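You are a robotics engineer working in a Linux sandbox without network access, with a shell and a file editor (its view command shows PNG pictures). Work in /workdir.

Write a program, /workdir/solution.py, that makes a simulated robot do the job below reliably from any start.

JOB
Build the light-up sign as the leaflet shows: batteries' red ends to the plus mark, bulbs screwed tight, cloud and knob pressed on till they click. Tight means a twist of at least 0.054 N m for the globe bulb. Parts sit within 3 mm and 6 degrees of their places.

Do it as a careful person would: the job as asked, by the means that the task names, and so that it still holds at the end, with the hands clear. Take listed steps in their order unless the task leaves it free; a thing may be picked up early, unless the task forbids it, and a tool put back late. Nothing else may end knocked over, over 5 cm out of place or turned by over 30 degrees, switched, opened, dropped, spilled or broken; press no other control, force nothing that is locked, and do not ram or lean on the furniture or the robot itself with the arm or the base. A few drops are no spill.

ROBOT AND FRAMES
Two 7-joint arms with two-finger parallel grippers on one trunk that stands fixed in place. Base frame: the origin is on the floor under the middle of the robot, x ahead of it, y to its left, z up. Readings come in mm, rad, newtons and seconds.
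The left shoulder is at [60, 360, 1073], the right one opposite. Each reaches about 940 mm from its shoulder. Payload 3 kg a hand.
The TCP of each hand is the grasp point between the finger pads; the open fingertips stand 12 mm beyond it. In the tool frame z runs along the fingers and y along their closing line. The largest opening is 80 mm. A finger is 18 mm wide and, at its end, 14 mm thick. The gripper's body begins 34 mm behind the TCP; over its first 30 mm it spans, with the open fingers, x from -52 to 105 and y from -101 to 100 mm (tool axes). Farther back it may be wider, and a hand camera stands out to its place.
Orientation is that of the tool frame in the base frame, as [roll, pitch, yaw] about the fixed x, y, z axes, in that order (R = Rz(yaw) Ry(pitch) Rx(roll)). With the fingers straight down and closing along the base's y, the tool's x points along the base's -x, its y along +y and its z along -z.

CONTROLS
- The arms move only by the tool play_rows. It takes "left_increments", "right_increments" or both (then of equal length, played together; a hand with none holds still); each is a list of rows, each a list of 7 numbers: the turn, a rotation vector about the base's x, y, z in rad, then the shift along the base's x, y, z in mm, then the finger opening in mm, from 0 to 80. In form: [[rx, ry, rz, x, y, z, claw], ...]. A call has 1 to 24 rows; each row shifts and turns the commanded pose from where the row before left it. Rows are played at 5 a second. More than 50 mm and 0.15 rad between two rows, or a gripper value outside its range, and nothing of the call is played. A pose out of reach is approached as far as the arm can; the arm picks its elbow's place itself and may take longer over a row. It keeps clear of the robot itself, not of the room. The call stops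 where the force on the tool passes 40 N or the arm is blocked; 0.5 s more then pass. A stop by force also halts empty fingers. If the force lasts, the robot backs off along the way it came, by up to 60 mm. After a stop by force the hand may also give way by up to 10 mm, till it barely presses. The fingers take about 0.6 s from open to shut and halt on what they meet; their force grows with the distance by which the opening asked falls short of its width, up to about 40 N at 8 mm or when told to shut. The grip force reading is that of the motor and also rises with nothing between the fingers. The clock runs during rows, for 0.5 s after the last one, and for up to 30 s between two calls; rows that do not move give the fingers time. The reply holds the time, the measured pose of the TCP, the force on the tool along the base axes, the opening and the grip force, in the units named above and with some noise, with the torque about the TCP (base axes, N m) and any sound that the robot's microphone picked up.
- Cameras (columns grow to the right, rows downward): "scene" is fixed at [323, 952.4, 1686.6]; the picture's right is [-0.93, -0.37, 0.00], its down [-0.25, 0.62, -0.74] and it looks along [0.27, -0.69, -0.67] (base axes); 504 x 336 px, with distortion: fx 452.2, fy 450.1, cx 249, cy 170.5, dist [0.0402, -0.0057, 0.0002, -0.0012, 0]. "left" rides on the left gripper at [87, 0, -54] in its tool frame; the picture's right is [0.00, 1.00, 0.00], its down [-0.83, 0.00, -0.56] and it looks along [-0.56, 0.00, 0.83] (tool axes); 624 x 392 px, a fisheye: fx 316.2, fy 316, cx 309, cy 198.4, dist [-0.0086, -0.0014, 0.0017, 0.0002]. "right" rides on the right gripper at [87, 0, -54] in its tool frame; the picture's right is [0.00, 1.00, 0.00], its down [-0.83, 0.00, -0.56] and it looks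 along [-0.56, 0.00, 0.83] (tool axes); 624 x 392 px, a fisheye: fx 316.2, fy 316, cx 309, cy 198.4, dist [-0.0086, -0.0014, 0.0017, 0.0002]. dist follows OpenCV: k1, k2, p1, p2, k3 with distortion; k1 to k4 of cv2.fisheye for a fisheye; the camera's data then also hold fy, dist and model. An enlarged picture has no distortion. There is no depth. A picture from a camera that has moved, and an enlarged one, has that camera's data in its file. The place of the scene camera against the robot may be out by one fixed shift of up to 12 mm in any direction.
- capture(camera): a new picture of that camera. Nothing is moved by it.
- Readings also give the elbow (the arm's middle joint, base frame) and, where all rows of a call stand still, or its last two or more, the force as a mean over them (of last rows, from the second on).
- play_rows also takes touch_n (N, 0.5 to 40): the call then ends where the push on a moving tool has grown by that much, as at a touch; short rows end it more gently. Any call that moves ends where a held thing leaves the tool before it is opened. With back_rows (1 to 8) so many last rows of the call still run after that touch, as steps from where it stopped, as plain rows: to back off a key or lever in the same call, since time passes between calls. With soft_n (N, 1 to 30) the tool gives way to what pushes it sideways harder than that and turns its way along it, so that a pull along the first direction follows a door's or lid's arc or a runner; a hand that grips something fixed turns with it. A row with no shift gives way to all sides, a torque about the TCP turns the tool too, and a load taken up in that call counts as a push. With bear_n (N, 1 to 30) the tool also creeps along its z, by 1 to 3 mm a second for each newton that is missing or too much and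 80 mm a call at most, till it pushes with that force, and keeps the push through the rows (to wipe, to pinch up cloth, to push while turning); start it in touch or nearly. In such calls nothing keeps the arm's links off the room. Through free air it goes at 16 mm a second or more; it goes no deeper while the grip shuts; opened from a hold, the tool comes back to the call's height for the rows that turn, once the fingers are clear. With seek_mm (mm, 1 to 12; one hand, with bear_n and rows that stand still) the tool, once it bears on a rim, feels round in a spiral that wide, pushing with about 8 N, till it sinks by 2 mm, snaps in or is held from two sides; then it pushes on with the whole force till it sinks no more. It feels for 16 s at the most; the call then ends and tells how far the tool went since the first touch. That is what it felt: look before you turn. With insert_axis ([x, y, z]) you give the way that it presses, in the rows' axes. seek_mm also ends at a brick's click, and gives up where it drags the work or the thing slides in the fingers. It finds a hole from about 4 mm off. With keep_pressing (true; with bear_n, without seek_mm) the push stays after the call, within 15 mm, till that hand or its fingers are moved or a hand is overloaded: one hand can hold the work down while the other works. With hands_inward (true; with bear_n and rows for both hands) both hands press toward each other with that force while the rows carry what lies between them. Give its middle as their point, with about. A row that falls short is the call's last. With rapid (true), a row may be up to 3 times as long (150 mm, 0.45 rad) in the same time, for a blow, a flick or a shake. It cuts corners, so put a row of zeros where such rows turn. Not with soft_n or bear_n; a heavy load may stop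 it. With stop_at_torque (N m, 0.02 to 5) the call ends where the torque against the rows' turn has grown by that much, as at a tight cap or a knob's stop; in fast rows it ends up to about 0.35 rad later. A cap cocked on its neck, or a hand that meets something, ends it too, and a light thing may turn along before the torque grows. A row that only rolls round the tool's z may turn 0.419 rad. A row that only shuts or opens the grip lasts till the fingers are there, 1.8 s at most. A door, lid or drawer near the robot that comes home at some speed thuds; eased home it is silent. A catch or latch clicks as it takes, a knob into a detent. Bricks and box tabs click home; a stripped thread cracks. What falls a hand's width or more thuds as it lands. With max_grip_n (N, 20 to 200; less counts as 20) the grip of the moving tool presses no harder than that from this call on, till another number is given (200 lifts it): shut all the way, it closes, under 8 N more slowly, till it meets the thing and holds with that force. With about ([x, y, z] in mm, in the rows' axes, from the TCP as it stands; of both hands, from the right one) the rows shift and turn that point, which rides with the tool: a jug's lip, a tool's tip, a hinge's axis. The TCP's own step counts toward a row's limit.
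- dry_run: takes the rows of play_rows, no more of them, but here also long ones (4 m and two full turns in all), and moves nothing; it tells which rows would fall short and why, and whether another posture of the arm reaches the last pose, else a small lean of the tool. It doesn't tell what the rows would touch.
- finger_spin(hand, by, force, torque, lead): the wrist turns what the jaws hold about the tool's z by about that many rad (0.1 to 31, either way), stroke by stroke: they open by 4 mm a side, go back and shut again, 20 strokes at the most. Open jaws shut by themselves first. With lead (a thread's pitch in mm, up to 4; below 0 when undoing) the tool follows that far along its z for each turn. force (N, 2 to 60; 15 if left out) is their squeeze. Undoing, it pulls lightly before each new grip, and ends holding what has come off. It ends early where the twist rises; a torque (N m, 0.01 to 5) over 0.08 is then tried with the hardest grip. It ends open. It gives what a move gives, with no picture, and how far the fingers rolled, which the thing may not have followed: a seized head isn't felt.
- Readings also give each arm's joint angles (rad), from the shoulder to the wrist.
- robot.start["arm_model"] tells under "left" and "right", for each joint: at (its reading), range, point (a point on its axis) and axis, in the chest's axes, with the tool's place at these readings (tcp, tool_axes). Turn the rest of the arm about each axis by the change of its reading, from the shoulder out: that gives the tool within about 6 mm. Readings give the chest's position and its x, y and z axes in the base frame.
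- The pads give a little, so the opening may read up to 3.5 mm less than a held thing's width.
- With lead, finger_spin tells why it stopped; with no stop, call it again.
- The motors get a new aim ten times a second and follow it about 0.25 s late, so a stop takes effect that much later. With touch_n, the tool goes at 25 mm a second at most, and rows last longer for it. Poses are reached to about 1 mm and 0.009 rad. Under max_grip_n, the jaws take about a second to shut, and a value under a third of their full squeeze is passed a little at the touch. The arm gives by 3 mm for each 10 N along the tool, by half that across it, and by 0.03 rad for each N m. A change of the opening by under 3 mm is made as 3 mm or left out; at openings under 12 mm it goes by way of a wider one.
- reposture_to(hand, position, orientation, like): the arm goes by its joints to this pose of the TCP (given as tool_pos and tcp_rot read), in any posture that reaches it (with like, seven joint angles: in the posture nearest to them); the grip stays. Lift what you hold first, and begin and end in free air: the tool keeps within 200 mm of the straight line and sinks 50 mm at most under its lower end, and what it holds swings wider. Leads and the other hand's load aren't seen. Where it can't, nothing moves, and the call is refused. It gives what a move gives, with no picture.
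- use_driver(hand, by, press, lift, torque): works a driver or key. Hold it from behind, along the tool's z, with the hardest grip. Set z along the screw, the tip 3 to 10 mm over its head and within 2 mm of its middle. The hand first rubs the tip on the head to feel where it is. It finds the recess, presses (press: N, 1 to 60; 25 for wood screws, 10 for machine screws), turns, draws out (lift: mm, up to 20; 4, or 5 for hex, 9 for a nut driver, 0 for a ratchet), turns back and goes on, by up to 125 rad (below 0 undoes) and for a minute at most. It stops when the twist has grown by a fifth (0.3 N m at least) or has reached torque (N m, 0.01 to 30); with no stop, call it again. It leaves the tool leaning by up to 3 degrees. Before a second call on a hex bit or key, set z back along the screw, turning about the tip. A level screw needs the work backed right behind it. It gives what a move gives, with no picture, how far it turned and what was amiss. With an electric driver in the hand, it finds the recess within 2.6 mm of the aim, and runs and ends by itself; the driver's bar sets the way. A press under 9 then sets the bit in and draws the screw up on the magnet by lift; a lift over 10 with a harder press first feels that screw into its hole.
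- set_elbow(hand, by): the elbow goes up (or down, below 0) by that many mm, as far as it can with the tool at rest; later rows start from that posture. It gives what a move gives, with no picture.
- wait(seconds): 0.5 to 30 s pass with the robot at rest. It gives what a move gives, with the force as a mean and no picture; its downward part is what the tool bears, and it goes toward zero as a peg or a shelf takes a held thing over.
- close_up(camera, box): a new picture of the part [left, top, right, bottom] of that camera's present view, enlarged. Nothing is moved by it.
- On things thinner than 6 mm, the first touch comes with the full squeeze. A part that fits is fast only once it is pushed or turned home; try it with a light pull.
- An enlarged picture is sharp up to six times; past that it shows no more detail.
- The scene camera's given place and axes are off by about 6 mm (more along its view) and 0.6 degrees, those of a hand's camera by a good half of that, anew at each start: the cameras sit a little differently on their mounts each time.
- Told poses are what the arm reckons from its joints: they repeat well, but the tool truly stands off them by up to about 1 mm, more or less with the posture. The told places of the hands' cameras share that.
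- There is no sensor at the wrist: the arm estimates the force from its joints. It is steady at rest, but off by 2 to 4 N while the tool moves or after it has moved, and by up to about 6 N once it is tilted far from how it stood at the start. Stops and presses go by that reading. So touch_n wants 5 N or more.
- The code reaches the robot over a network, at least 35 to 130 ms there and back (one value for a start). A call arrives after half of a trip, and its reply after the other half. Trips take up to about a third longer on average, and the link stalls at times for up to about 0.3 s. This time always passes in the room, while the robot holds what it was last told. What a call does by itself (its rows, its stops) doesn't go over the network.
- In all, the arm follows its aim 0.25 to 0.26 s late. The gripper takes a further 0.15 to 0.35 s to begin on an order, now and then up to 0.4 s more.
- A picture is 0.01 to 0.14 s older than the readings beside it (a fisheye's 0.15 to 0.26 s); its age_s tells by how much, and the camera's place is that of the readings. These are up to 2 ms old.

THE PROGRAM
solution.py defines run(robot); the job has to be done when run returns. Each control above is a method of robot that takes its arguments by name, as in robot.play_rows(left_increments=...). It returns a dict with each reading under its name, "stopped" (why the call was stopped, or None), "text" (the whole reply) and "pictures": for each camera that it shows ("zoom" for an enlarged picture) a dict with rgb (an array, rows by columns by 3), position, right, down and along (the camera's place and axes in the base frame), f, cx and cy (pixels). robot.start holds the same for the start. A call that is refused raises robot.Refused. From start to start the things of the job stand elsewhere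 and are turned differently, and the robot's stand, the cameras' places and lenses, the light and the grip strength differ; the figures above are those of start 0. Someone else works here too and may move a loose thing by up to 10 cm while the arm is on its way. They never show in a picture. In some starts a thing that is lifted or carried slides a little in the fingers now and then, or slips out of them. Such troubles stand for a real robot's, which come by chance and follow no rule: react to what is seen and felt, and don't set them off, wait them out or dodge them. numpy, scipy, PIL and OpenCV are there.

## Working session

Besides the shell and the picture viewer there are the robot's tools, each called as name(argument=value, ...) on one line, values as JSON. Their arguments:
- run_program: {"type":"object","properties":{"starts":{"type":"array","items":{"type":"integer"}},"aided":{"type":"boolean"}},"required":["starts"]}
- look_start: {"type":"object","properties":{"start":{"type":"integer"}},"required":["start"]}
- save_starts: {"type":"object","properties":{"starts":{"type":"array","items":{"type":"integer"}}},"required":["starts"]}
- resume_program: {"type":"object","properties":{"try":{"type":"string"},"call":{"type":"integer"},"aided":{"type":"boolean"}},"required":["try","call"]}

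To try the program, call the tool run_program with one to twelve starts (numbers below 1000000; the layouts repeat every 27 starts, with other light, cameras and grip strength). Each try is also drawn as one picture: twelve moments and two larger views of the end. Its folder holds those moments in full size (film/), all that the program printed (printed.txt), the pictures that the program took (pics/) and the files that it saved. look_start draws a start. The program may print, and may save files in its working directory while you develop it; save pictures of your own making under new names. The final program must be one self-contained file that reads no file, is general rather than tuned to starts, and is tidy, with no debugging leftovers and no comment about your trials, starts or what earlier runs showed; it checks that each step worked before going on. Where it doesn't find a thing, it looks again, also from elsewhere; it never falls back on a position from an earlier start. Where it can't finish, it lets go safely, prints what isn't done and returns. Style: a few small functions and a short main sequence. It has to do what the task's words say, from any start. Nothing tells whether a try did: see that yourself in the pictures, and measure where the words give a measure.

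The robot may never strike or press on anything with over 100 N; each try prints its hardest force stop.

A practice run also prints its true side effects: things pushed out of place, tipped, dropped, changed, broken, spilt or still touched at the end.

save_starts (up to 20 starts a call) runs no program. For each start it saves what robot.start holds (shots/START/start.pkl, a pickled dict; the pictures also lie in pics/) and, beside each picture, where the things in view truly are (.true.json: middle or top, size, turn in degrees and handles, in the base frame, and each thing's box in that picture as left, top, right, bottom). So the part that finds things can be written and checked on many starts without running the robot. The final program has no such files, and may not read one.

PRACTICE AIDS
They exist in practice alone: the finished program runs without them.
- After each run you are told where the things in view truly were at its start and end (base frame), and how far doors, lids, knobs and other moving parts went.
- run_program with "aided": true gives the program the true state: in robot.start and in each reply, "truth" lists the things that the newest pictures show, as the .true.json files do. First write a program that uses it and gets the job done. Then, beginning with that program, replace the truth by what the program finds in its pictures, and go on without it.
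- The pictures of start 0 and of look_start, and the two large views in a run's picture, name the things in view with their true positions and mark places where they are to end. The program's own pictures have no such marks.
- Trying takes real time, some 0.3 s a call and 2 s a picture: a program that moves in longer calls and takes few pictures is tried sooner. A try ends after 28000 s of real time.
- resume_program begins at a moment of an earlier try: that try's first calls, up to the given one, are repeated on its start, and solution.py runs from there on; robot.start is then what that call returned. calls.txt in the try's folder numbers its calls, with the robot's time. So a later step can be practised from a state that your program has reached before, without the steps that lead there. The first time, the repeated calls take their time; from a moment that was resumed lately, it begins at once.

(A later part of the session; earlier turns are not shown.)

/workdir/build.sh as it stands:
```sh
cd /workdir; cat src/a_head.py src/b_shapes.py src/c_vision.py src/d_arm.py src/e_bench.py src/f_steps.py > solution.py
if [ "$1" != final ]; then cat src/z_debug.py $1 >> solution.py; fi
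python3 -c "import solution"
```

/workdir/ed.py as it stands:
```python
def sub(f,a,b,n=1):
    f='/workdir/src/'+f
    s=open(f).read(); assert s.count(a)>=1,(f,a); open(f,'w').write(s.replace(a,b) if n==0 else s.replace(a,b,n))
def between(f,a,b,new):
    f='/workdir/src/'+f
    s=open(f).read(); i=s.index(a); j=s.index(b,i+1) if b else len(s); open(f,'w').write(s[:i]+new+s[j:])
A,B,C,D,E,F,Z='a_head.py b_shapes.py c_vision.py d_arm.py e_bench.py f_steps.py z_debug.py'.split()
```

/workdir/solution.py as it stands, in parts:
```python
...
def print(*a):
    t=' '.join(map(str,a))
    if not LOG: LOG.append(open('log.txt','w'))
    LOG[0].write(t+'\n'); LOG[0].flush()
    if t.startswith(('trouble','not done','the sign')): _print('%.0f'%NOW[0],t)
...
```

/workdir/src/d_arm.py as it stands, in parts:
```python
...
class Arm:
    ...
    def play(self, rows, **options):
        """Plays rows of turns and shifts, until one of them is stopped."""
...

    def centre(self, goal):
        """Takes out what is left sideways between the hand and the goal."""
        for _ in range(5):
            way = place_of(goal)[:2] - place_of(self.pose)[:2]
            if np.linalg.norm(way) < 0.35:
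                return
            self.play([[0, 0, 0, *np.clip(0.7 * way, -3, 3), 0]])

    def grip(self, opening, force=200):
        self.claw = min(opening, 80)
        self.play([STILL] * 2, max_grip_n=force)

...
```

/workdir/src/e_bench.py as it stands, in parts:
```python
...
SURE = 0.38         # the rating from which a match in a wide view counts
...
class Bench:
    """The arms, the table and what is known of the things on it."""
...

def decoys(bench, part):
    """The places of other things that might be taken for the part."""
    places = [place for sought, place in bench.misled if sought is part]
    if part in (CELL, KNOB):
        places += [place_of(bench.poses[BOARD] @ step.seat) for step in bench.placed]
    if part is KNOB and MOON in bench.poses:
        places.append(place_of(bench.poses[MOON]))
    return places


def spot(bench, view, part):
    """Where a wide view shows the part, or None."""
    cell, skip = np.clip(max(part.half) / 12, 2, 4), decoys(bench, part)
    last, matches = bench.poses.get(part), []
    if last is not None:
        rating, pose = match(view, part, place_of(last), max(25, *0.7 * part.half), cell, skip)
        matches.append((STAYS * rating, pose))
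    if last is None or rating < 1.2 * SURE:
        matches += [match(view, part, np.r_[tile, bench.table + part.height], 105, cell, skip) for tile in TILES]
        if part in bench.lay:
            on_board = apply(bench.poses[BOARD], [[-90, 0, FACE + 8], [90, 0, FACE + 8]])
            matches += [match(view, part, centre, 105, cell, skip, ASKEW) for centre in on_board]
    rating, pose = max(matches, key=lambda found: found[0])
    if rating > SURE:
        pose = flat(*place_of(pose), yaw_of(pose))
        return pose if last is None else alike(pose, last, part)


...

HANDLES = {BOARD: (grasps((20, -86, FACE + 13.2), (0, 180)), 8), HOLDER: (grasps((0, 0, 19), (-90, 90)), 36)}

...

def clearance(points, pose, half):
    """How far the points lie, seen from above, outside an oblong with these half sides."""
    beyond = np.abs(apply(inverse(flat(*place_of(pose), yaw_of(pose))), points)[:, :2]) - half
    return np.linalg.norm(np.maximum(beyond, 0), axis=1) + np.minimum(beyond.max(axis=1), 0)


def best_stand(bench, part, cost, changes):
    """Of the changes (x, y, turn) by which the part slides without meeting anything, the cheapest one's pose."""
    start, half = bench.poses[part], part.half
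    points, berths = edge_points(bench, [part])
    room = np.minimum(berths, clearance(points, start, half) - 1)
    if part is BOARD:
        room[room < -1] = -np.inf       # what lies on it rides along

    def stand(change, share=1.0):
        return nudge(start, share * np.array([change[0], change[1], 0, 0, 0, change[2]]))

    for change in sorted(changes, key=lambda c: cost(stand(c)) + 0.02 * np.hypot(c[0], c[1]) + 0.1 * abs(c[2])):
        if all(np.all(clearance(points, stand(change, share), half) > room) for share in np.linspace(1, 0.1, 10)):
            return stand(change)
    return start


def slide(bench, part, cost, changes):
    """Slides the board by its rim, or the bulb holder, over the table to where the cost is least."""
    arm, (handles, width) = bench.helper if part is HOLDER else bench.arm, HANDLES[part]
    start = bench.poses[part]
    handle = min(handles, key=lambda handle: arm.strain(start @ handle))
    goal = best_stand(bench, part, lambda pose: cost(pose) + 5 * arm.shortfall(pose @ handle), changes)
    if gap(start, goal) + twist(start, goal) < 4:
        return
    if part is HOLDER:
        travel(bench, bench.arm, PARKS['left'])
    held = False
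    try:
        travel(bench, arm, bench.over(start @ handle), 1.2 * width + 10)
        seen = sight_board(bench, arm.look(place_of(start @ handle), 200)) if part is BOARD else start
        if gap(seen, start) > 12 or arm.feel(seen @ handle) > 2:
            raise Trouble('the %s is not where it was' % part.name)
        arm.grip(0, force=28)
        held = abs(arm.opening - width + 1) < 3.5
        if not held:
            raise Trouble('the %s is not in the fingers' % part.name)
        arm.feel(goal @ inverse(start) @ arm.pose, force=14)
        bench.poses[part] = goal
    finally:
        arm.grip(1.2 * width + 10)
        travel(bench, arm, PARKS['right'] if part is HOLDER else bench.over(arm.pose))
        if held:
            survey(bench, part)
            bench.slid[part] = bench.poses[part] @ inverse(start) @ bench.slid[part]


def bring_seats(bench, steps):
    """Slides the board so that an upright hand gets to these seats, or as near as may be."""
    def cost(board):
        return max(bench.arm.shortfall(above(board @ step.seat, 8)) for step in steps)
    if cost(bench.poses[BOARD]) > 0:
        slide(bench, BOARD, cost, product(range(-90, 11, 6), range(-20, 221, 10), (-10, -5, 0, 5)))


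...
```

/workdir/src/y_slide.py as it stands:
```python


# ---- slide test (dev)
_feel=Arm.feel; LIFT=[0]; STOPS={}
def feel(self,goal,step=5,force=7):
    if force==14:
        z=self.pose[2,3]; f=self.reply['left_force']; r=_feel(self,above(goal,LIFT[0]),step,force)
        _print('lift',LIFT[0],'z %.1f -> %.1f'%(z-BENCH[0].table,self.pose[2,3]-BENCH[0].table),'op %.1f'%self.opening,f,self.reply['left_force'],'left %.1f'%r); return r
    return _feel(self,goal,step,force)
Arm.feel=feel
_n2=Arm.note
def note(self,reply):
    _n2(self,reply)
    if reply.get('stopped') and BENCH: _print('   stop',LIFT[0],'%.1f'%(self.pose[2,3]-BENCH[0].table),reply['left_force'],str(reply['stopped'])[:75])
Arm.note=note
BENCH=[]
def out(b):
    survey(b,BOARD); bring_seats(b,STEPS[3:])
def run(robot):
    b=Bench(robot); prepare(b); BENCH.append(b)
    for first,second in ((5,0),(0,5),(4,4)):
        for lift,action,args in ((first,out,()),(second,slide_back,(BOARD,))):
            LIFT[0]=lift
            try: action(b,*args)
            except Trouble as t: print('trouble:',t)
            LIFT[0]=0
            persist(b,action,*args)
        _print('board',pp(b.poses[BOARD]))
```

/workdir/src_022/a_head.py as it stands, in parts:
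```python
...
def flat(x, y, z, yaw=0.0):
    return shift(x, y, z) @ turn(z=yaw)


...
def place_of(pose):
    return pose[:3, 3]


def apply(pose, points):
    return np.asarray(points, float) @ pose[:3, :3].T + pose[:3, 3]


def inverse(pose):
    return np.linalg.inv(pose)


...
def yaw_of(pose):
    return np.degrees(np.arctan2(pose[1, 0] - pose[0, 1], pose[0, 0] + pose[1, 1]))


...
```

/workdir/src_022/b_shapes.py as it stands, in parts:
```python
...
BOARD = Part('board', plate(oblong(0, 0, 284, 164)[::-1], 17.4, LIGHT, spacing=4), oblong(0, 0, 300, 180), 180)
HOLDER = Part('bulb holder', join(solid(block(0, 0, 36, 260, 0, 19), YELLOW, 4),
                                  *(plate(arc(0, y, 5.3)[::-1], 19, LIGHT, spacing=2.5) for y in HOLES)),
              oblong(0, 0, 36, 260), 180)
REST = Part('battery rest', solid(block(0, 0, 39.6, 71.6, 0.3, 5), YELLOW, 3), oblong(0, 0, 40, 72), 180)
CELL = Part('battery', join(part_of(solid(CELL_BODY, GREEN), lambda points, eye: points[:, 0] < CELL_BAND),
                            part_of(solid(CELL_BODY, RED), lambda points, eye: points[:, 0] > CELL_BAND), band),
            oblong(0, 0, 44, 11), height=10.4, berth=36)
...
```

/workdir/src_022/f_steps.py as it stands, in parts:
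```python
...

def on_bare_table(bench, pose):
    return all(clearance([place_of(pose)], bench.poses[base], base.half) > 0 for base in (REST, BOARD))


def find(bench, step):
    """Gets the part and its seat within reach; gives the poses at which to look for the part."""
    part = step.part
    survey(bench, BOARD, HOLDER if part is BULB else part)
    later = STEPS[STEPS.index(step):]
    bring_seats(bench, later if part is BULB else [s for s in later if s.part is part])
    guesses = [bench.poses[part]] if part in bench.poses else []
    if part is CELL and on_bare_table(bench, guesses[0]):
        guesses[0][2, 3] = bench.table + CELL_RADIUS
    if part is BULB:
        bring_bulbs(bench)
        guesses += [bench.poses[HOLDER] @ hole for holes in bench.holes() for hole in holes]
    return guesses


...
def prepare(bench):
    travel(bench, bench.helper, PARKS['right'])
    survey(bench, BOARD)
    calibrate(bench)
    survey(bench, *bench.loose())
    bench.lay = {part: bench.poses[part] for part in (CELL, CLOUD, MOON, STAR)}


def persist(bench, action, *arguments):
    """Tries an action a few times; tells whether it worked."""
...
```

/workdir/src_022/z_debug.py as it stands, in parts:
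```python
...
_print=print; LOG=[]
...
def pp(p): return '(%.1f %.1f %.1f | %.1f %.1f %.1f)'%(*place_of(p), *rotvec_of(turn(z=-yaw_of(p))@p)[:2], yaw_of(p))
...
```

```bash
cd /workdir && python3 - <<'EOF'
from ed import *
sub(E,"""def decoys(bench, part):""",'''def clearance(points, pose, half):
    """How far the points lie, seen from above, outside an oblong with these half sides."""
    beyond = np.abs(apply(inverse(flat(*place_of(pose), yaw_of(pose))), points)[:, :2]) - half
    return np.linalg.norm(np.maximum(beyond, 0), axis=1) + np.minimum(beyond.max(axis=1), 0)


def lies_on(bench, pose, *bases):
    known = [base for base in bases if base in bench.poses]
    return any(clearance([place_of(pose)], bench.poses[base], base.half) < 0 for base in known)


def decoys(bench, part):''')
s=open(E).read()
i=s.rindex('def clearance(points'); j=s.index('def best_stand')
open(E,'w').write(s[:i]+s[j:])
sub(E,"""    rating, pose = max(matches, key=lambda found: found[0])
    if rating > SURE:""","""    if part is REST:
        matches = [(rating, pose) for rating, pose in matches if not lies_on(bench, pose, BOARD, HOLDER)]
    rating, pose = max(matches, key=lambda found: found[0])
    if rating > SURE:""")
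between(F,"def on_bare_table","def find(bench","")
sub(F,"if part is CELL and on_bare_table(bench, guesses[0]):","if part is CELL and not lies_on(bench, guesses[0], REST, BOARD):")
sub(E,"""        slide(bench, BOARD, cost, product(range(-90, 11, 6), range(-20, 221, 10), (-10, -5, 0, 5)))""",
"""        turns = np.r_[0, np.array([-10, -5, 0, 5]) - yaw_of(bench.slid[BOARD])]
        slide(bench, BOARD, cost, product(range(-90, 31, 6), range(-20, 221, 10), turns))""")
sub(D,'''        """Takes out what is left sideways between the hand and the goal."""
        for _ in range(5):
            way = place_of(goal)[:2] - place_of(self.pose)[:2]
            if np.linalg.norm(way) < 0.35:
                return
            self.play([[0, 0, 0, *np.clip(0.7 * way, -3, 3), 0]])
''','''        """Takes out what is left between the hand and the goal along these axes."""
        for _ in range(5):
            way = (place_of(goal) - place_of(self.pose)) * axes
            if np.linalg.norm(way) < 0.35:
                return
            self.play([[0, 0, 0, *np.clip(0.7 * way, -3, 3)]])
''')
sub(D,"def centre(self, goal):","def centre(self, goal, axes=(1, 1, 0)):")
sub(E,"""        arm.grip(0, force=28)
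""","""        arm.centre(seen @ handle, axes=(0, 0, 1))
        arm.grip(0, force=28)
""")
sub(E,"FACE + 13.2","FACE + 13.6")
s=open('/workdir/src/y_slide.py').read()
s=s[:s.index('def run(robot)')]+'''def run(robot):
    b=Bench(robot); prepare(b); BENCH.append(b)
    for _ in range(8):
        persist(b,out); persist(b,slide_back,BOARD)
    _print('board',pp(b.poses[BOARD]))
'''
s=s.replace("""_print('lift',LIFT[0],'z %.1f -> %.1f'%(z-BENCH[0].table,self.pose[2,3]-BENCH[0].table),'op %.1f'%self.opening,f,self.reply['left_force'],'left %.1f'%r)""","""_print('%.1f>%.1f'%(z-BENCH[0].table,self.pose[2,3]-BENCH[0].table),end=' ')""")
open('/workdir/src/y_slide.py','w').write(s)
EOF
sed -n '/^def look_at_hold/,/^def reach_for/p' src/f_steps.py; sh build.sh src/y_slide.py
```

```text
def look_at_hold(arm, part, hold):
    return arm.look(place_of(arm.pose @ hold), 2.6 * max(part.half) + 30)


def on_bare_table(bench, pose):
    return all(clearance([place_of(pose)], bench.poses[base], base.half) > 0 for base in (REST, BOARD))


def find(bench, step):
    """Gets the part and its seat within reach; gives the poses at which to look for the part."""
    part = step.part
    survey(bench, BOARD, HOLDER if part is BULB else part)
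    later = STEPS[STEPS.index(step):]
    bring_seats(bench, later if part is BULB else [s for s in later if s.part is part])
    guesses = [bench.poses[part]] if part in bench.poses else []
    if part is CELL and on_bare_table(bench, guesses[0]):
        guesses[0][2, 3] = bench.table + CELL_RADIUS
    if part is BULB:
        bring_bulbs(bench)
        guesses += [bench.poses[HOLDER] @ hole for holes in bench.holes() for hole in holes]
    return guesses


def reach_for(bench, step):Traceback (most recent call last):
  File "<stdin>", line 14, in <module>
FileNotFoundError: [Errno 2] No such file or directory: 'e_bench.py'
```

run_program(starts=[162,172,113,171])

```text
start 162: the program ran to its end; ended at 347 s after 217 calls; force stops 0; side effects: none; picture: runs/026_start162/film.png
truly, at the start (base frame, mm): sign board middle [825.0, 69.0, 757.0], turned -84.0 degrees; large star middle [755.0, 353.0, 751.0], turned -87.0 degrees; crescent moon middle [603.0, 304.0, 745.0], turned -107.0 degrees; globe bulb middle [608.0, -132.0, 767.0], turned -96.0 degrees; globe bulb middle [663.0, -138.0, 767.0], turned -96.0 degrees; globe bulb middle [717.0, -143.0, 767.0], turned -96.0 degrees; globe bulb middle [772.0, -149.0, 767.0], turned -96.0 degrees; globe bulb middle [827.0, -154.0, 767.0], turned -96.0 degrees; small battery middle [601.0, 42.0, 751.0], turned -69.0 degrees; small battery middle [640.0, 57.0, 751.0], turned -69.0 degrees; cloud cover middle [616.0, 159.0, 747.0], turned -61.0 degrees; dimmer knob middle [630.0, -33.0, 748.0], turned -99.0 degrees; bulb holder middle [717.0, -143.0, 749.0], turned -96.0 degrees; battery rest middle [621.0, 49.0, 744.0], turned -69.0 degrees
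truly, at the end (base frame, mm): sign board middle [824.0, 70.0, 757.0], turned -84.0 degrees; large star middle [755.0, 353.0, 751.0], turned -87.0 degrees; crescent moon middle [603.0, 304.0, 745.0], turned -107.0 degrees; globe bulb middle [608.0, -132.0, 767.0], turned -96.0 degrees; globe bulb middle [663.0, -138.0, 767.0], turned -96.0 degrees; globe bulb middle [717.0, -143.0, 767.0], turned -96.0 degrees; globe bulb middle [772.0, -149.0, 767.0], turned -96.0 degrees; globe bulb middle [827.0, -154.0, 767.0], turned -96.0 degrees; small battery middle [601.0, 42.0, 751.0], turned -69.0 degrees; small battery middle [640.0, 57.0, 751.0], turned -69.0 degrees; cloud cover middle [616.0, 159.0, 747.0], turned -61.0 degrees; dimmer knob middle [630.0, -33.0, 748.0], turned -99.0 degrees; battery rest middle [621.0, 49.0, 744.0], turned -69.0 degrees; bulb holder middle [717.0, -143.0, 749.0], turned -96.0 degrees
   stop 5 31.2 [0.4, -0.7, -0.9] stopped in row 16 (left hand): the held thing left the tool; the commanded 
69 trouble: the part slipped out of the fingers
lift 0 z 27.0 -> 27.2 op 7.9 [-0.7, -1.8, -0.6] [2.5, -3.6, -0.4] left 1.2
lift 0 z 27.7 -> 28.2 op 7.7 [0.5, -0.5, 0.9] [-2.9, 0.0, 1.0] left 0.9
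lift 0 z 28.2 -> 27.9 op 7.7 [-1.1, -1.3, 0.7] [-2.2, 3.6, 0.7] left 1.1
board (822.5 70.4 740.1 | 0.0 0.0 -83.5)
lift 0 z 27.4 -> 26.8 op 7.9 [-0.2, -0.9, 0.6] [1.6, -1.0, -0.4] left 1.2
lift 0 z 26.9 -> 26.6 op 7.7 [-0.8, -0.8, 0.5] [-1.7, -3.8, 1.4] left 0.5
   stop 5 33.4 [0.0, 0.5, 0.0] stopped in row 18 (left hand): the held thing left the tool; the commanded 
222 trouble: the part slipped out of the fingers
lift 0 z 27.0 -> 26.8 op 7.7 [-0.8, 0.1, 1.4] [-0.8, 1.1, 0.0] left 0.2
board (822.3 68.6 740.1 | 0.0 0.0 -83.7)
   stop 4 30.3 [0.0, -0.1, 0.2] stopped in row 16 (left hand): the held thing left the tool; the commanded 
271 trouble: the part slipped out of the fingers
lift 0 z 27.6 -> 27.0 op 7.9 [0.4, -0.6, 0.2] [0.1, -3.3, 0.4] left 0.7
   stop 4 31.1 [0.4, 0.2, 0.3] stopped in row 18 (left hand): the held thing left the tool; the commanded 
324 trouble: the part slipped out of the fingers
lift 0 z 28.0 -> 27.0 op 7.9 [-0.1, -1.3, 0.7] [-3.1, 2.2, 0.0] left 1.1
board (822.5 68.7 740.1 | 0.0 0.0 -83.9)

start 172: the program ran to its end; ended at 287 s after 178 calls; force stops 1, the hardest at 40 N; side effects: none; picture: runs/026_start172/film.png
truly, at the start (base frame, mm): sign board middle [779.0, 76.0, 757.0], turned -84.0 degrees; large star middle [792.0, 348.0, 751.0], turned -76.0 degrees; crescent moon middle [644.0, 318.0, 745.0], turned -71.0 degrees; globe bulb middle [687.0, -155.0, 767.0], turned -82.0 degrees; globe bulb middle [741.0, -148.0, 767.0], turned -82.0 degrees; globe bulb middle [796.0, -140.0, 767.0], turned -82.0 degrees; globe bulb middle [851.0, -133.0, 767.0], turned -82.0 degrees; globe bulb middle [905.0, -126.0, 767.0], turned -82.0 degrees; small battery middle [595.0, 108.0, 751.0], turned -111.0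 degrees; small battery middle [634.0, 93.0, 751.0], turned -111.0 degrees; cloud cover middle [588.0, 212.0, 747.0], turned -80.0 degrees; dimmer knob middle [607.0, 36.0, 748.0], turned -68.0 degrees; battery rest middle [615.0, 101.0, 744.0], turned -111.0 degrees; bulb holder middle [796.0, -140.0, 749.0], turned -82.0 degrees
truly, at the end (base frame, mm): sign board middle [778.0, 77.0, 757.0], turned -84.0 degrees; large star middle [792.0, 348.0, 751.0], turned -76.0 degrees; crescent moon middle [644.0, 318.0, 745.0], turned -71.0 degrees; globe bulb middle [687.0, -155.0, 767.0], turned -82.0 degrees; globe bulb middle [741.0, -148.0, 767.0], turned -82.0 degrees; globe bulb middle [796.0, -140.0, 767.0], turned -82.0 degrees; globe bulb middle [851.0, -133.0, 767.0], turned -82.0 degrees; globe bulb middle [905.0, -126.0, 767.0], turned -82.0 degrees; small battery middle [592.0, 108.0, 751.0], turned -110.0 degrees; small battery middle [631.0, 93.0, 751.0], turned -110.0 degrees; cloud cover middle [588.0, 212.0, 747.0], turned -80.0 degrees; dimmer knob middle [607.0, 36.0, 748.0], turned -68.0 degrees; battery rest middle [612.0, 101.0, 744.0], turned -110.0 degrees
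   stop 5 33.2 [0.3, 0.7, 0.3] stopped in row 15 (left hand): the held thing left the tool; the commanded 
70 trouble: the part slipped out of the fingers
lift 0 z 27.3 -> 27.1 op 7.8 [0.2, 0.3, 1.8] [-3.7, 0.0, 0.3] left 0.4
lift 0 z 27.4 -> 27.0 op 7.8 [0.2, 2.2, -0.5] [0.2, -0.2, -0.3] left 0.6
board (776.3 76.6 739.1 | 0.0 0.0 -84.0)
lift 0 z 26.8 -> 26.7 op 7.8 [-0.5, 1.9, 0.7] [3.1, -3.5, 0.4] left 1.1
lift 0 z 27.9 -> 27.3 op 8.5 [1.7, 1.6, 0.8] [1.5, 2.6, -1.8] left 1.0
lift 5 z 27.1 -> 31.7 op 7.8 [0.8, 0.4, 1.3] [3.5, 1.0, -3.9] left 0.7
board (776.8 76.0 739.1 | 0.0 0.0 -84.1)
lift 4 z 27.0 -> 29.8 op 7.8 [2.4, 0.8, 1.6] [2.2, -0.9, -3.1] left 1.5
lift 0 z 26.7 -> 27.0 op 7.8 [3.1, 2.4, -1.4] [1.4, -1.2, -0.7] left 0.5
   stop 4 26.7 [-1.2, 0.9, 2.1] stopped in row 6 (left hand): the force on the tool passed its limit at 40 
lift 4 z 26.9 -> 30.3 op 7.8 [1.7, -0.6, 1.6] [0.5, 1.5, -1.9] left 0.7
board (776.9 75.6 739.1 | 0.0 0.0 -84.3)

start 113: the program ran to its end; ended at 320 s after 179 calls; force stops 0; side effects: none; picture: runs/026_start113/film.png
truly, at the start (base frame, mm): sign board middle [785.0, 77.0, 757.0], turned -85.0 degrees; large star middle [826.0, 342.0, 751.0], turned -90.0 degrees; crescent moon middle [643.0, 365.0, 745.0], turned -105.0 degrees; globe bulb middle [692.0, -122.0, 767.0], turned -95.0 degrees; globe bulb middle [747.0, -127.0, 767.0], turned -95.0 degrees; globe bulb middle [802.0, -132.0, 767.0], turned -95.0 degrees; globe bulb middle [856.0, -137.0, 767.0], turned -95.0 degrees; globe bulb middle [911.0, -142.0, 767.0], turned -95.0 degrees; small battery middle [580.0, 105.0, 751.0], turned -72.0 degrees; small battery middle [620.0, 118.0, 751.0], turned -72.0 degrees; cloud cover middle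 [612.0, 222.0, 747.0], turned -68.0 degrees; dimmer knob middle [589.0, 40.0, 748.0], turned -117.0 degrees; battery rest middle [600.0, 112.0, 744.0], turned -72.0 degrees; bulb holder middle [802.0, -132.0, 749.0], turned -95.0 degrees
truly, at the end (base frame, mm): sign board middle [785.0, 77.0, 757.0], turned -85.0 degrees; large star middle [826.0, 342.0, 751.0], turned -90.0 degrees; crescent moon middle [643.0, 365.0, 745.0], turned -105.0 degrees; globe bulb middle [692.0, -122.0, 767.0], turned -95.0 degrees; globe bulb middle [747.0, -127.0, 767.0], turned -95.0 degrees; globe bulb middle [802.0, -132.0, 767.0], turned -95.0 degrees; globe bulb middle [856.0, -137.0, 767.0], turned -95.0 degrees; globe bulb middle [911.0, -142.0, 767.0], turned -95.0 degrees; small battery middle [580.0, 105.0, 751.0], turned -72.0 degrees; small battery middle [620.0, 118.0, 751.0], turned -72.0 degrees; cloud cover middle [612.0, 222.0, 747.0], turned -68.0 degrees; dimmer knob middle [589.0, 40.0, 748.0], turned -117.0 degrees; battery rest middle [600.0, 112.0, 744.0], turned -72.0 degrees
   stop 5 29.8 [2.7, -1.5, -1.0] stopped in row 5 (left hand): the held thing left the tool; the commanded p
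70 trouble: the part slipped out of the fingers
lift 0 z 27.8 -> 27.2 op 7.8 [1.3, -0.3, -1.2] [2.2, -4.5, -1.7] left 0.8
lift 0 z 27.3 -> 27.1 op 7.8 [1.0, 0.0, -0.2] [-0.2, 1.0, -0.1] left 0.7
board (783.8 75.1 741.6 | 0.0 0.0 -85.2)
lift 0 z 27.7 -> 27.1 op 7.8 [1.8, 0.2, -0.8] [2.3, -3.2, -0.6] left 0.9
lift 0 z 26.9 -> 27.0 op 8.1 [2.6, -0.9, 1.1] [1.4, -0.4, -0.6] left 0.8
lift 5 z 28.0 -> 34.0 op 7.8 [0.1, 0.1, -1.4] [1.7, 1.4, -5.4] left 1.0
board (782.9 73.8 741.6 | 0.0 0.0 -85.0)
   stop 4 31.1 [2.2, -1.6, -0.6] stopped in row 13 (left hand): the held thing left the tool; the commanded 
256 trouble: the part slipped out of the fingers
lift 0 z 26.5 -> 27.8 op 8.1 [1.8, -1.0, -0.4] [-0.1, 0.2, -0.8] left 1.5
lift 4 z 26.9 -> 30.9 op 7.8 [1.6, -1.3, -1.3] [1.0, -0.5, -6.4] left 0.0
board (784.4 73.8 741.6 | 0.0 0.0 -85.4)

start 171: the program ran to its end; ended at 280 s after 177 calls; force stops 0; side effects: none; picture: runs/026_start171/film.png
truly, at the start (base frame, mm): sign board middle [772.0, 66.0, 757.0], turned -90.0 degrees; large star middle [813.0, 318.0, 751.0], turned -80.0 degrees; crescent moon middle [618.0, 271.0, 745.0], turned -122.0 degrees; globe bulb middle [586.0, -160.0, 767.0], turned -89.0 degrees; globe bulb middle [641.0, -159.0, 767.0], turned -89.0 degrees; globe bulb middle [696.0, -158.0, 767.0], turned -89.0 degrees; globe bulb middle [751.0, -157.0, 767.0], turned -89.0 degrees; globe bulb middle [806.0, -156.0, 767.0], turned -89.0 degrees; small battery middle [603.0, 83.0, 751.0], turned -74.0 degrees; small battery middle [644.0, 94.0, 751.0], turned -74.0 degrees; cloud cover middle [606.0, 181.0, 747.0], turned -91.0 degrees; dimmer knob middle [569.0, 22.0, 748.0], turned -89.0 degrees; battery rest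 middle [623.0, 89.0, 744.0], turned -74.0 degrees; bulb holder middle [696.0, -158.0, 749.0], turned -89.0 degrees
truly, at the end (base frame, mm): sign board middle [772.0, 64.0, 757.0], turned -90.0 degrees; large star middle [813.0, 318.0, 751.0], turned -80.0 degrees; crescent moon middle [618.0, 271.0, 745.0], turned -122.0 degrees; globe bulb middle [586.0, -160.0, 767.0], turned -89.0 degrees; globe bulb middle [641.0, -159.0, 767.0], turned -89.0 degrees; globe bulb middle [696.0, -158.0, 767.0], turned -89.0 degrees; globe bulb middle [751.0, -157.0, 767.0], turned -89.0 degrees; globe bulb middle [806.0, -156.0, 767.0], turned -89.0 degrees; small battery middle [603.0, 83.0, 751.0], turned -74.0 degrees; small battery middle [644.0, 94.0, 751.0], turned -74.0 degrees; cloud cover middle [606.0, 181.0, 747.0], turned -91.0 degrees; dimmer knob middle [569.0, 22.0, 748.0], turned -89.0 degrees; battery rest middle [623.0, 89.0, 744.0], turned -74.0 degrees; bulb holder middle [696.0, -158.0, 749.0], turned -89.0 degrees
   stop 5 32.9 [0.4, 1.6, -0.2] stopped in row 10 (left hand): the held thing left the tool; the commanded 
69 trouble: the part slipped out of the fingers
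lift 0 z 27.5 -> 27.5 op 9.1 [-3.1, 3.0, 1.9] [2.4, -0.6, 0.2] left 0.8
lift 0 z 27.4 -> 27.1 op 8.0 [2.1, 0.3, 1.6] [0.3, 4.4, -0.8] left 0.4
board (771.8 65.1 740.1 | 0.0 0.0 -89.6)
lift 0 z 28.4 -> 27.9 op 8.0 [-0.1, 0.5, 0.9] [-1.0, -0.9, 0.7] left 0.7
lift 0 z 27.6 -> 27.3 op 10.3 [1.4, 1.0, 0.3] [2.0, 6.3, 0.5] left 0.6
lift 5 z 27.6 -> 31.3 op 8.0 [-0.5, 1.7, -0.8] [0.7, 2.2, -3.4] left 1.4
board (771.4 61.9 740.1 | 0.0 0.0 -90.8)
   stop 4 30.8 [1.7, 0.0, 0.3] stopped in row 8 (left hand): the held thing left the tool; the commanded p
226 trouble: the part slipped out of the fingers
lift 0 z 26.9 -> 26.6 op 8.0 [1.6, 1.1, 0.3] [0.6, 3.5, -0.4] left 0.8
lift 4 z 26.3 -> 31.2 op 8.0 [0.9, -0.7, 0.7] [1.5, 3.5, -3.7] left 1.3
board (771.0 62.3 740.1 | 0.0 0.0 -90.1)
```

```bash
cd /workdir && python3 - <<'EOF'
from ed import *
p='/workdir/src/'+E
s=open(p).read()
assert s.count('def clearance(points')==2
i=s.rindex('def clearance(points'); j=s.index('def best_stand')
open(p,'w').write(s[:i]+s[j:])
sub(E,"""    rating, pose = max(matches, key=lambda found: found[0])
    if rating > SURE:""","""    if part is REST:
        matches = [(rating, pose) for rating, pose in matches if not lies_on(bench, pose, BOARD, HOLDER)]
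    rating, pose = max(matches, key=lambda found: found[0])
    if rating > SURE:""")
between(F,"def on_bare_table","def find(bench","")
sub(F,"if part is CELL and on_bare_table(bench, guesses[0]):","if part is CELL and not lies_on(bench, guesses[0], REST, BOARD):")
sub(E,"""        slide(bench, BOARD, cost, product(range(-90, 11, 6), range(-20, 221, 10), (-10, -5, 0, 5)))""",
"""        turns = np.r_[0, np.array([-10, -5, 0, 5]) - yaw_of(bench.slid[BOARD])]
        slide(bench, BOARD, cost, product(range(-90, 31, 6), range(-20, 221, 10), turns))""")
sub(D,'''        """Takes out what is left sideways between the hand and the goal."""
        for _ in range(5):
            way = place_of(goal)[:2] - place_of(self.pose)[:2]
            if np.linalg.norm(way) < 0.35:
                return
            self.play([[0, 0, 0, *np.clip(0.7 * way, -3, 3), 0]])
''','''        """Takes out what is left between the hand and the goal along these axes."""
        for _ in range(5):
            way = (place_of(goal) - place_of(self.pose)) * axes
            if np.linalg.norm(way) < 0.35:
                return
            self.play([[0, 0, 0, *np.clip(0.7 * way, -3, 3)]])
''')
sub(D,"def centre(self, goal):","def centre(self, goal, axes=(1, 1, 0)):")
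sub(E,"""        arm.grip(0, force=28)
""","""        arm.centre(seen @ handle, axes=(0, 0, 1))
        arm.grip(0, force=28)
""")
sub(E,"FACE + 13.2","FACE + 13.6")
s=open('/workdir/src/y_slide.py').read()
s=s[:s.index('def run(robot)')]+'''def run(robot):
    b=Bench(robot); prepare(b); BENCH.append(b)
    for _ in range(8):
        persist(b,out); persist(b,slide_back,BOARD)
    _print('board',pp(b.poses[BOARD]))
'''
s=s.replace("""_print('lift',LIFT[0],'z %.1f -> %.1f'%(z-BENCH[0].table,self.pose[2,3]-BENCH[0].table),'op %.1f'%self.opening,f,self.reply['left_force'],'left %.1f'%r)""","""_print('%.1f>%.1f'%(z-BENCH[0].table,self.pose[2,3]-BENCH[0].table),end=' ')""")
open('/workdir/src/y_slide.py','w').write(s)
print('edited')
EOF
sed -n '/^def look_at_hold/,/^def reach_for/p' src/f_steps.py; sh build.sh src/y_slide.py; grep -c "def clearance" solution.py; tail -8 solution.py
```

```text
edited
def look_at_hold(arm, part, hold):
    return arm.look(place_of(arm.pose @ hold), 2.6 * max(part.half) + 30)


def find(bench, step):
    """Gets the part and its seat within reach; gives the poses at which to look for the part."""
    part = step.part
    survey(bench, BOARD, HOLDER if part is BULB else part)
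    later = STEPS[STEPS.index(step):]
    bring_seats(bench, later if part is BULB else [s for s in later if s.part is part])
    guesses = [bench.poses[part]] if part in bench.poses else []
    if part is CELL and not lies_on(bench, guesses[0], REST, BOARD):
        guesses[0][2, 3] = bench.table + CELL_RADIUS
    if part is BULB:
        bring_bulbs(bench)
        guesses += [bench.poses[HOLDER] @ hole for holes in bench.holes() for hole in holes]
    return guesses


def reach_for(bench, step):
1
BENCH=[]
def out(b):
    survey(b,BOARD); bring_seats(b,STEPS[3:])
def run(robot):
    b=Bench(robot); prepare(b); BENCH.append(b)
    for _ in range(8):
        persist(b,out); persist(b,slide_back,BOARD)
    _print('board',pp(b.poses[BOARD]))
```

run_program(starts=[162,172,113,171])

```text
start 162: the program ran to its end; ended at 504 s after 315 calls; force stops 1, the hardest at 40 N; side effects: none; picture: runs/027_start162/film.png
truly, at the start (base frame, mm): sign board middle [825.0, 69.0, 757.0], turned -84.0 degrees; large star middle [755.0, 353.0, 751.0], turned -87.0 degrees; crescent moon middle [603.0, 304.0, 745.0], turned -107.0 degrees; globe bulb middle [608.0, -132.0, 767.0], turned -96.0 degrees; globe bulb middle [663.0, -138.0, 767.0], turned -96.0 degrees; globe bulb middle [717.0, -143.0, 767.0], turned -96.0 degrees; globe bulb middle [772.0, -149.0, 767.0], turned -96.0 degrees; globe bulb middle [827.0, -154.0, 767.0], turned -96.0 degrees; small battery middle [601.0, 42.0, 751.0], turned -69.0 degrees; small battery middle [640.0, 57.0, 751.0], turned -69.0 degrees; cloud cover middle [616.0, 159.0, 747.0], turned -61.0 degrees; dimmer knob middle [630.0, -33.0, 748.0], turned -99.0 degrees; bulb holder middle [717.0, -143.0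, 749.0], turned -96.0 degrees; battery rest middle [621.0, 49.0, 744.0], turned -69.0 degrees
truly, at the end (base frame, mm): sign board middle [826.0, 73.0, 757.0], turned -84.0 degrees; large star middle [755.0, 353.0, 751.0], turned -87.0 degrees; crescent moon middle [603.0, 304.0, 745.0], turned -107.0 degrees; globe bulb middle [608.0, -132.0, 767.0], turned -96.0 degrees; globe bulb middle [663.0, -138.0, 767.0], turned -96.0 degrees; globe bulb middle [717.0, -143.0, 767.0], turned -96.0 degrees; globe bulb middle [772.0, -149.0, 767.0], turned -96.0 degrees; globe bulb middle [827.0, -154.0, 767.0], turned -96.0 degrees; small battery middle [601.0, 42.0, 751.0], turned -69.0 degrees; small battery middle [640.0, 57.0, 751.0], turned -69.0 degrees; cloud cover middle [616.0, 159.0, 747.0], turned -61.0 degrees; dimmer knob middle [630.0, -33.0, 748.0], turned -99.0 degrees; battery rest middle [621.0, 49.0, 744.0], turned -69.0 degrees; bulb holder middle [717.0, -143.0, 749.0], turned -96.0 degrees
27.3>27.2 27.4>27.5 28.0>27.3 27.8>28.5 27.5>26.8 27.5>27.1 28.0>27.5 28.0>27.5 27.3>26.5    stop 0 26.4 [-1.3, 0.8, -0.5] stopped in row 7 (left hand): the force on the tool passed its limit at 40 
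27.8>27.9 28.3>27.6 26.9>26.6 27.5>26.8 27.4>26.7 27.3>27.2 27.4>27.0 board (823.8 71.1 739.7 | 0.0 0.0 -84.2)

start 172: the program ran to its end; ended at 498 s after 317 calls; force stops 0; side effects: none; picture: runs/027_start172/film.png
truly, at the start (base frame, mm): sign board middle [779.0, 76.0, 757.0], turned -84.0 degrees; large star middle [792.0, 348.0, 751.0], turned -76.0 degrees; crescent moon middle [644.0, 318.0, 745.0], turned -71.0 degrees; globe bulb middle [687.0, -155.0, 767.0], turned -82.0 degrees; globe bulb middle [741.0, -148.0, 767.0], turned -82.0 degrees; globe bulb middle [796.0, -140.0, 767.0], turned -82.0 degrees; globe bulb middle [851.0, -133.0, 767.0], turned -82.0 degrees; globe bulb middle [905.0, -126.0, 767.0], turned -82.0 degrees; small battery middle [595.0, 108.0, 751.0], turned -111.0 degrees; small battery middle [634.0, 93.0, 751.0], turned -111.0 degrees; cloud cover middle [588.0, 212.0, 747.0], turned -80.0 degrees; dimmer knob middle [607.0, 36.0, 748.0], turned -68.0 degrees; battery rest middle [615.0, 101.0, 744.0], turned -111.0 degrees; bulb holder middle [796.0, -140.0, 749.0], turned -82.0 degrees
truly, at the end (base frame, mm): sign board middle [779.0, 79.0, 757.0], turned -83.0 degrees; large star middle [792.0, 348.0, 751.0], turned -76.0 degrees; crescent moon middle [644.0, 318.0, 745.0], turned -71.0 degrees; globe bulb middle [687.0, -155.0, 767.0], turned -82.0 degrees; globe bulb middle [741.0, -148.0, 767.0], turned -82.0 degrees; globe bulb middle [796.0, -140.0, 767.0], turned -82.0 degrees; globe bulb middle [851.0, -133.0, 767.0], turned -82.0 degrees; globe bulb middle [905.0, -126.0, 767.0], turned -82.0 degrees; small battery middle [592.0, 108.0, 751.0], turned -111.0 degrees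; small battery middle [631.0, 93.0, 751.0], turned -111.0 degrees; cloud cover middle [588.0, 212.0, 747.0], turned -80.0 degrees; dimmer knob middle [607.0, 36.0, 748.0], turned -68.0 degrees; battery rest middle [612.0, 101.0, 744.0], turned -111.0 degrees
27.3>27.5 27.8>27.6 28.0>27.1 27.9>28.3 27.3>26.9 27.8>27.3 27.9>27.4 27.4>26.4 28.3>27.3 27.6>26.9 27.9>27.7 27.2>27.5 27.7>27.5 28.1>27.3 27.7>26.9 27.8>27.1 board (777.9 78.7 739.5 | 0.0 0.0 -83.1)

start 113: the program ran to its end; ended at 565 s after 328 calls; force stops 0; side effects: none; picture: runs/027_start113/film.png
truly, at the start (base frame, mm): sign board middle [785.0, 77.0, 757.0], turned -85.0 degrees; large star middle [826.0, 342.0, 751.0], turned -90.0 degrees; crescent moon middle [643.0, 365.0, 745.0], turned -105.0 degrees; globe bulb middle [692.0, -122.0, 767.0], turned -95.0 degrees; globe bulb middle [747.0, -127.0, 767.0], turned -95.0 degrees; globe bulb middle [802.0, -132.0, 767.0], turned -95.0 degrees; globe bulb middle [856.0, -137.0, 767.0], turned -95.0 degrees; globe bulb middle [911.0, -142.0, 767.0], turned -95.0 degrees; small battery middle [580.0, 105.0, 751.0], turned -72.0 degrees; small battery middle [620.0, 118.0, 751.0], turned -72.0 degrees; cloud cover middle [612.0, 222.0, 747.0], turned -68.0 degrees; dimmer knob middle [589.0, 40.0, 748.0], turned -117.0 degrees; battery rest middle [600.0, 112.0, 744.0], turned -72.0 degrees; bulb holder middle [802.0, -132.0, 749.0], turned -95.0 degrees
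truly, at the end (base frame, mm): sign board middle [784.0, 79.0, 757.0], turned -85.0 degrees; large star middle [826.0, 342.0, 751.0], turned -90.0 degrees; crescent moon middle [643.0, 365.0, 745.0], turned -105.0 degrees; globe bulb middle [692.0, -122.0, 767.0], turned -95.0 degrees; globe bulb middle [747.0, -127.0, 767.0], turned -95.0 degrees; globe bulb middle [802.0, -132.0, 767.0], turned -95.0 degrees; globe bulb middle [856.0, -137.0, 767.0], turned -95.0 degrees; globe bulb middle [911.0, -142.0, 767.0], turned -95.0 degrees; small battery middle [580.0, 105.0, 751.0], turned -72.0 degrees; small battery middle [620.0, 118.0, 751.0], turned -72.0 degrees; cloud cover middle [612.0, 222.0, 747.0], turned -68.0 degrees; dimmer knob middle [589.0, 40.0, 748.0], turned -117.0 degrees; battery rest middle [600.0, 112.0, 744.0], turned -72.0 degrees
27.8>27.0 27.6>28.3 28.1>27.4 27.5>26.9 27.7>27.6 27.5>27.2 27.4>27.3 27.3>26.3 27.7>27.7 28.1>28.2 27.5>27.4 27.8>27.7    stop 0 29.5 [1.8, -0.3, 0.6] stopped in row 12 (left hand): the held thing left the tool; the commanded 
448 trouble: the part slipped out of the fingers
27.4>27.3 28.1>28.0 27.7>27.7 27.7>27.2 board (783.5 76.2 741.5 | 0.0 0.0 -85.2)

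start 171: the program ran to its end; ended at 498 s after 323 calls; force stops 1, the hardest at 40 N; side effects: none; picture: runs/027_start171/film.png
truly, at the start (base frame, mm): sign board middle [772.0, 66.0, 757.0], turned -90.0 degrees; large star middle [813.0, 318.0, 751.0], turned -80.0 degrees; crescent moon middle [618.0, 271.0, 745.0], turned -122.0 degrees; globe bulb middle [586.0, -160.0, 767.0], turned -89.0 degrees; globe bulb middle [641.0, -159.0, 767.0], turned -89.0 degrees; globe bulb middle [696.0, -158.0, 767.0], turned -89.0 degrees; globe bulb middle [751.0, -157.0, 767.0], turned -89.0 degrees; globe bulb middle [806.0, -156.0, 767.0], turned -89.0 degrees; small battery middle [603.0, 83.0, 751.0], turned -74.0 degrees; small battery middle [644.0, 94.0, 751.0], turned -74.0 degrees; cloud cover middle [606.0, 181.0, 747.0], turned -91.0 degrees; dimmer knob middle [569.0, 22.0, 748.0], turned -89.0 degrees; battery rest middle [623.0, 89.0, 744.0], turned -74.0 degrees; bulb holder middle [696.0, -158.0, 749.0], turned -89.0 degrees
truly, at the end (base frame, mm): sign board middle [774.0, 68.0, 757.0], turned -90.0 degrees; large star middle [813.0, 318.0, 751.0], turned -80.0 degrees; crescent moon middle [618.0, 271.0, 745.0], turned -122.0 degrees; globe bulb middle [586.0, -160.0, 767.0], turned -89.0 degrees; globe bulb middle [641.0, -159.0, 767.0], turned -89.0 degrees; globe bulb middle [696.0, -158.0, 767.0], turned -89.0 degrees; globe bulb middle [751.0, -157.0, 767.0], turned -89.0 degrees; globe bulb middle [806.0, -156.0, 767.0], turned -89.0 degrees; small battery middle [603.0, 83.0, 751.0], turned -74.0 degrees; small battery middle [644.0, 94.0, 751.0], turned -74.0 degrees; cloud cover middle [606.0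, 181.0, 747.0], turned -91.0 degrees; dimmer knob middle [569.0, 22.0, 748.0], turned -89.0 degrees; battery rest middle [623.0, 89.0, 744.0], turned -74.0 degrees; bulb holder middle [696.0, -158.0, 749.0], turned -89.0 degrees
27.7>27.7 27.6>26.7 27.6>27.2 28.0>27.2 27.3>26.8 27.9>27.5 28.0>27.7 27.9>27.6 27.3>26.8 27.9>26.7 27.8>27.0    stop 0 26.2 [0.1, 4.2, 0.8] stopped in row 6 (left hand): the force on the tool passed its limit at 40 
27.6>28.2 27.3>26.4 27.2>27.0 27.5>27.0 27.9>27.3 board (772.8 65.6 739.8 | 0.0 0.0 -90.1)
```

```bash
cd /workdir && sh build.sh && tail -3 solution.py | cut -c1-80
```

```text
        for u in view.project(apply(p,outline_in(view,part.shape,p)[0])):
            if abs(u).max()<2000: cv2.circle(LAST[1][1],(int(u[0]*16),int(u[1]*1
    return p
```

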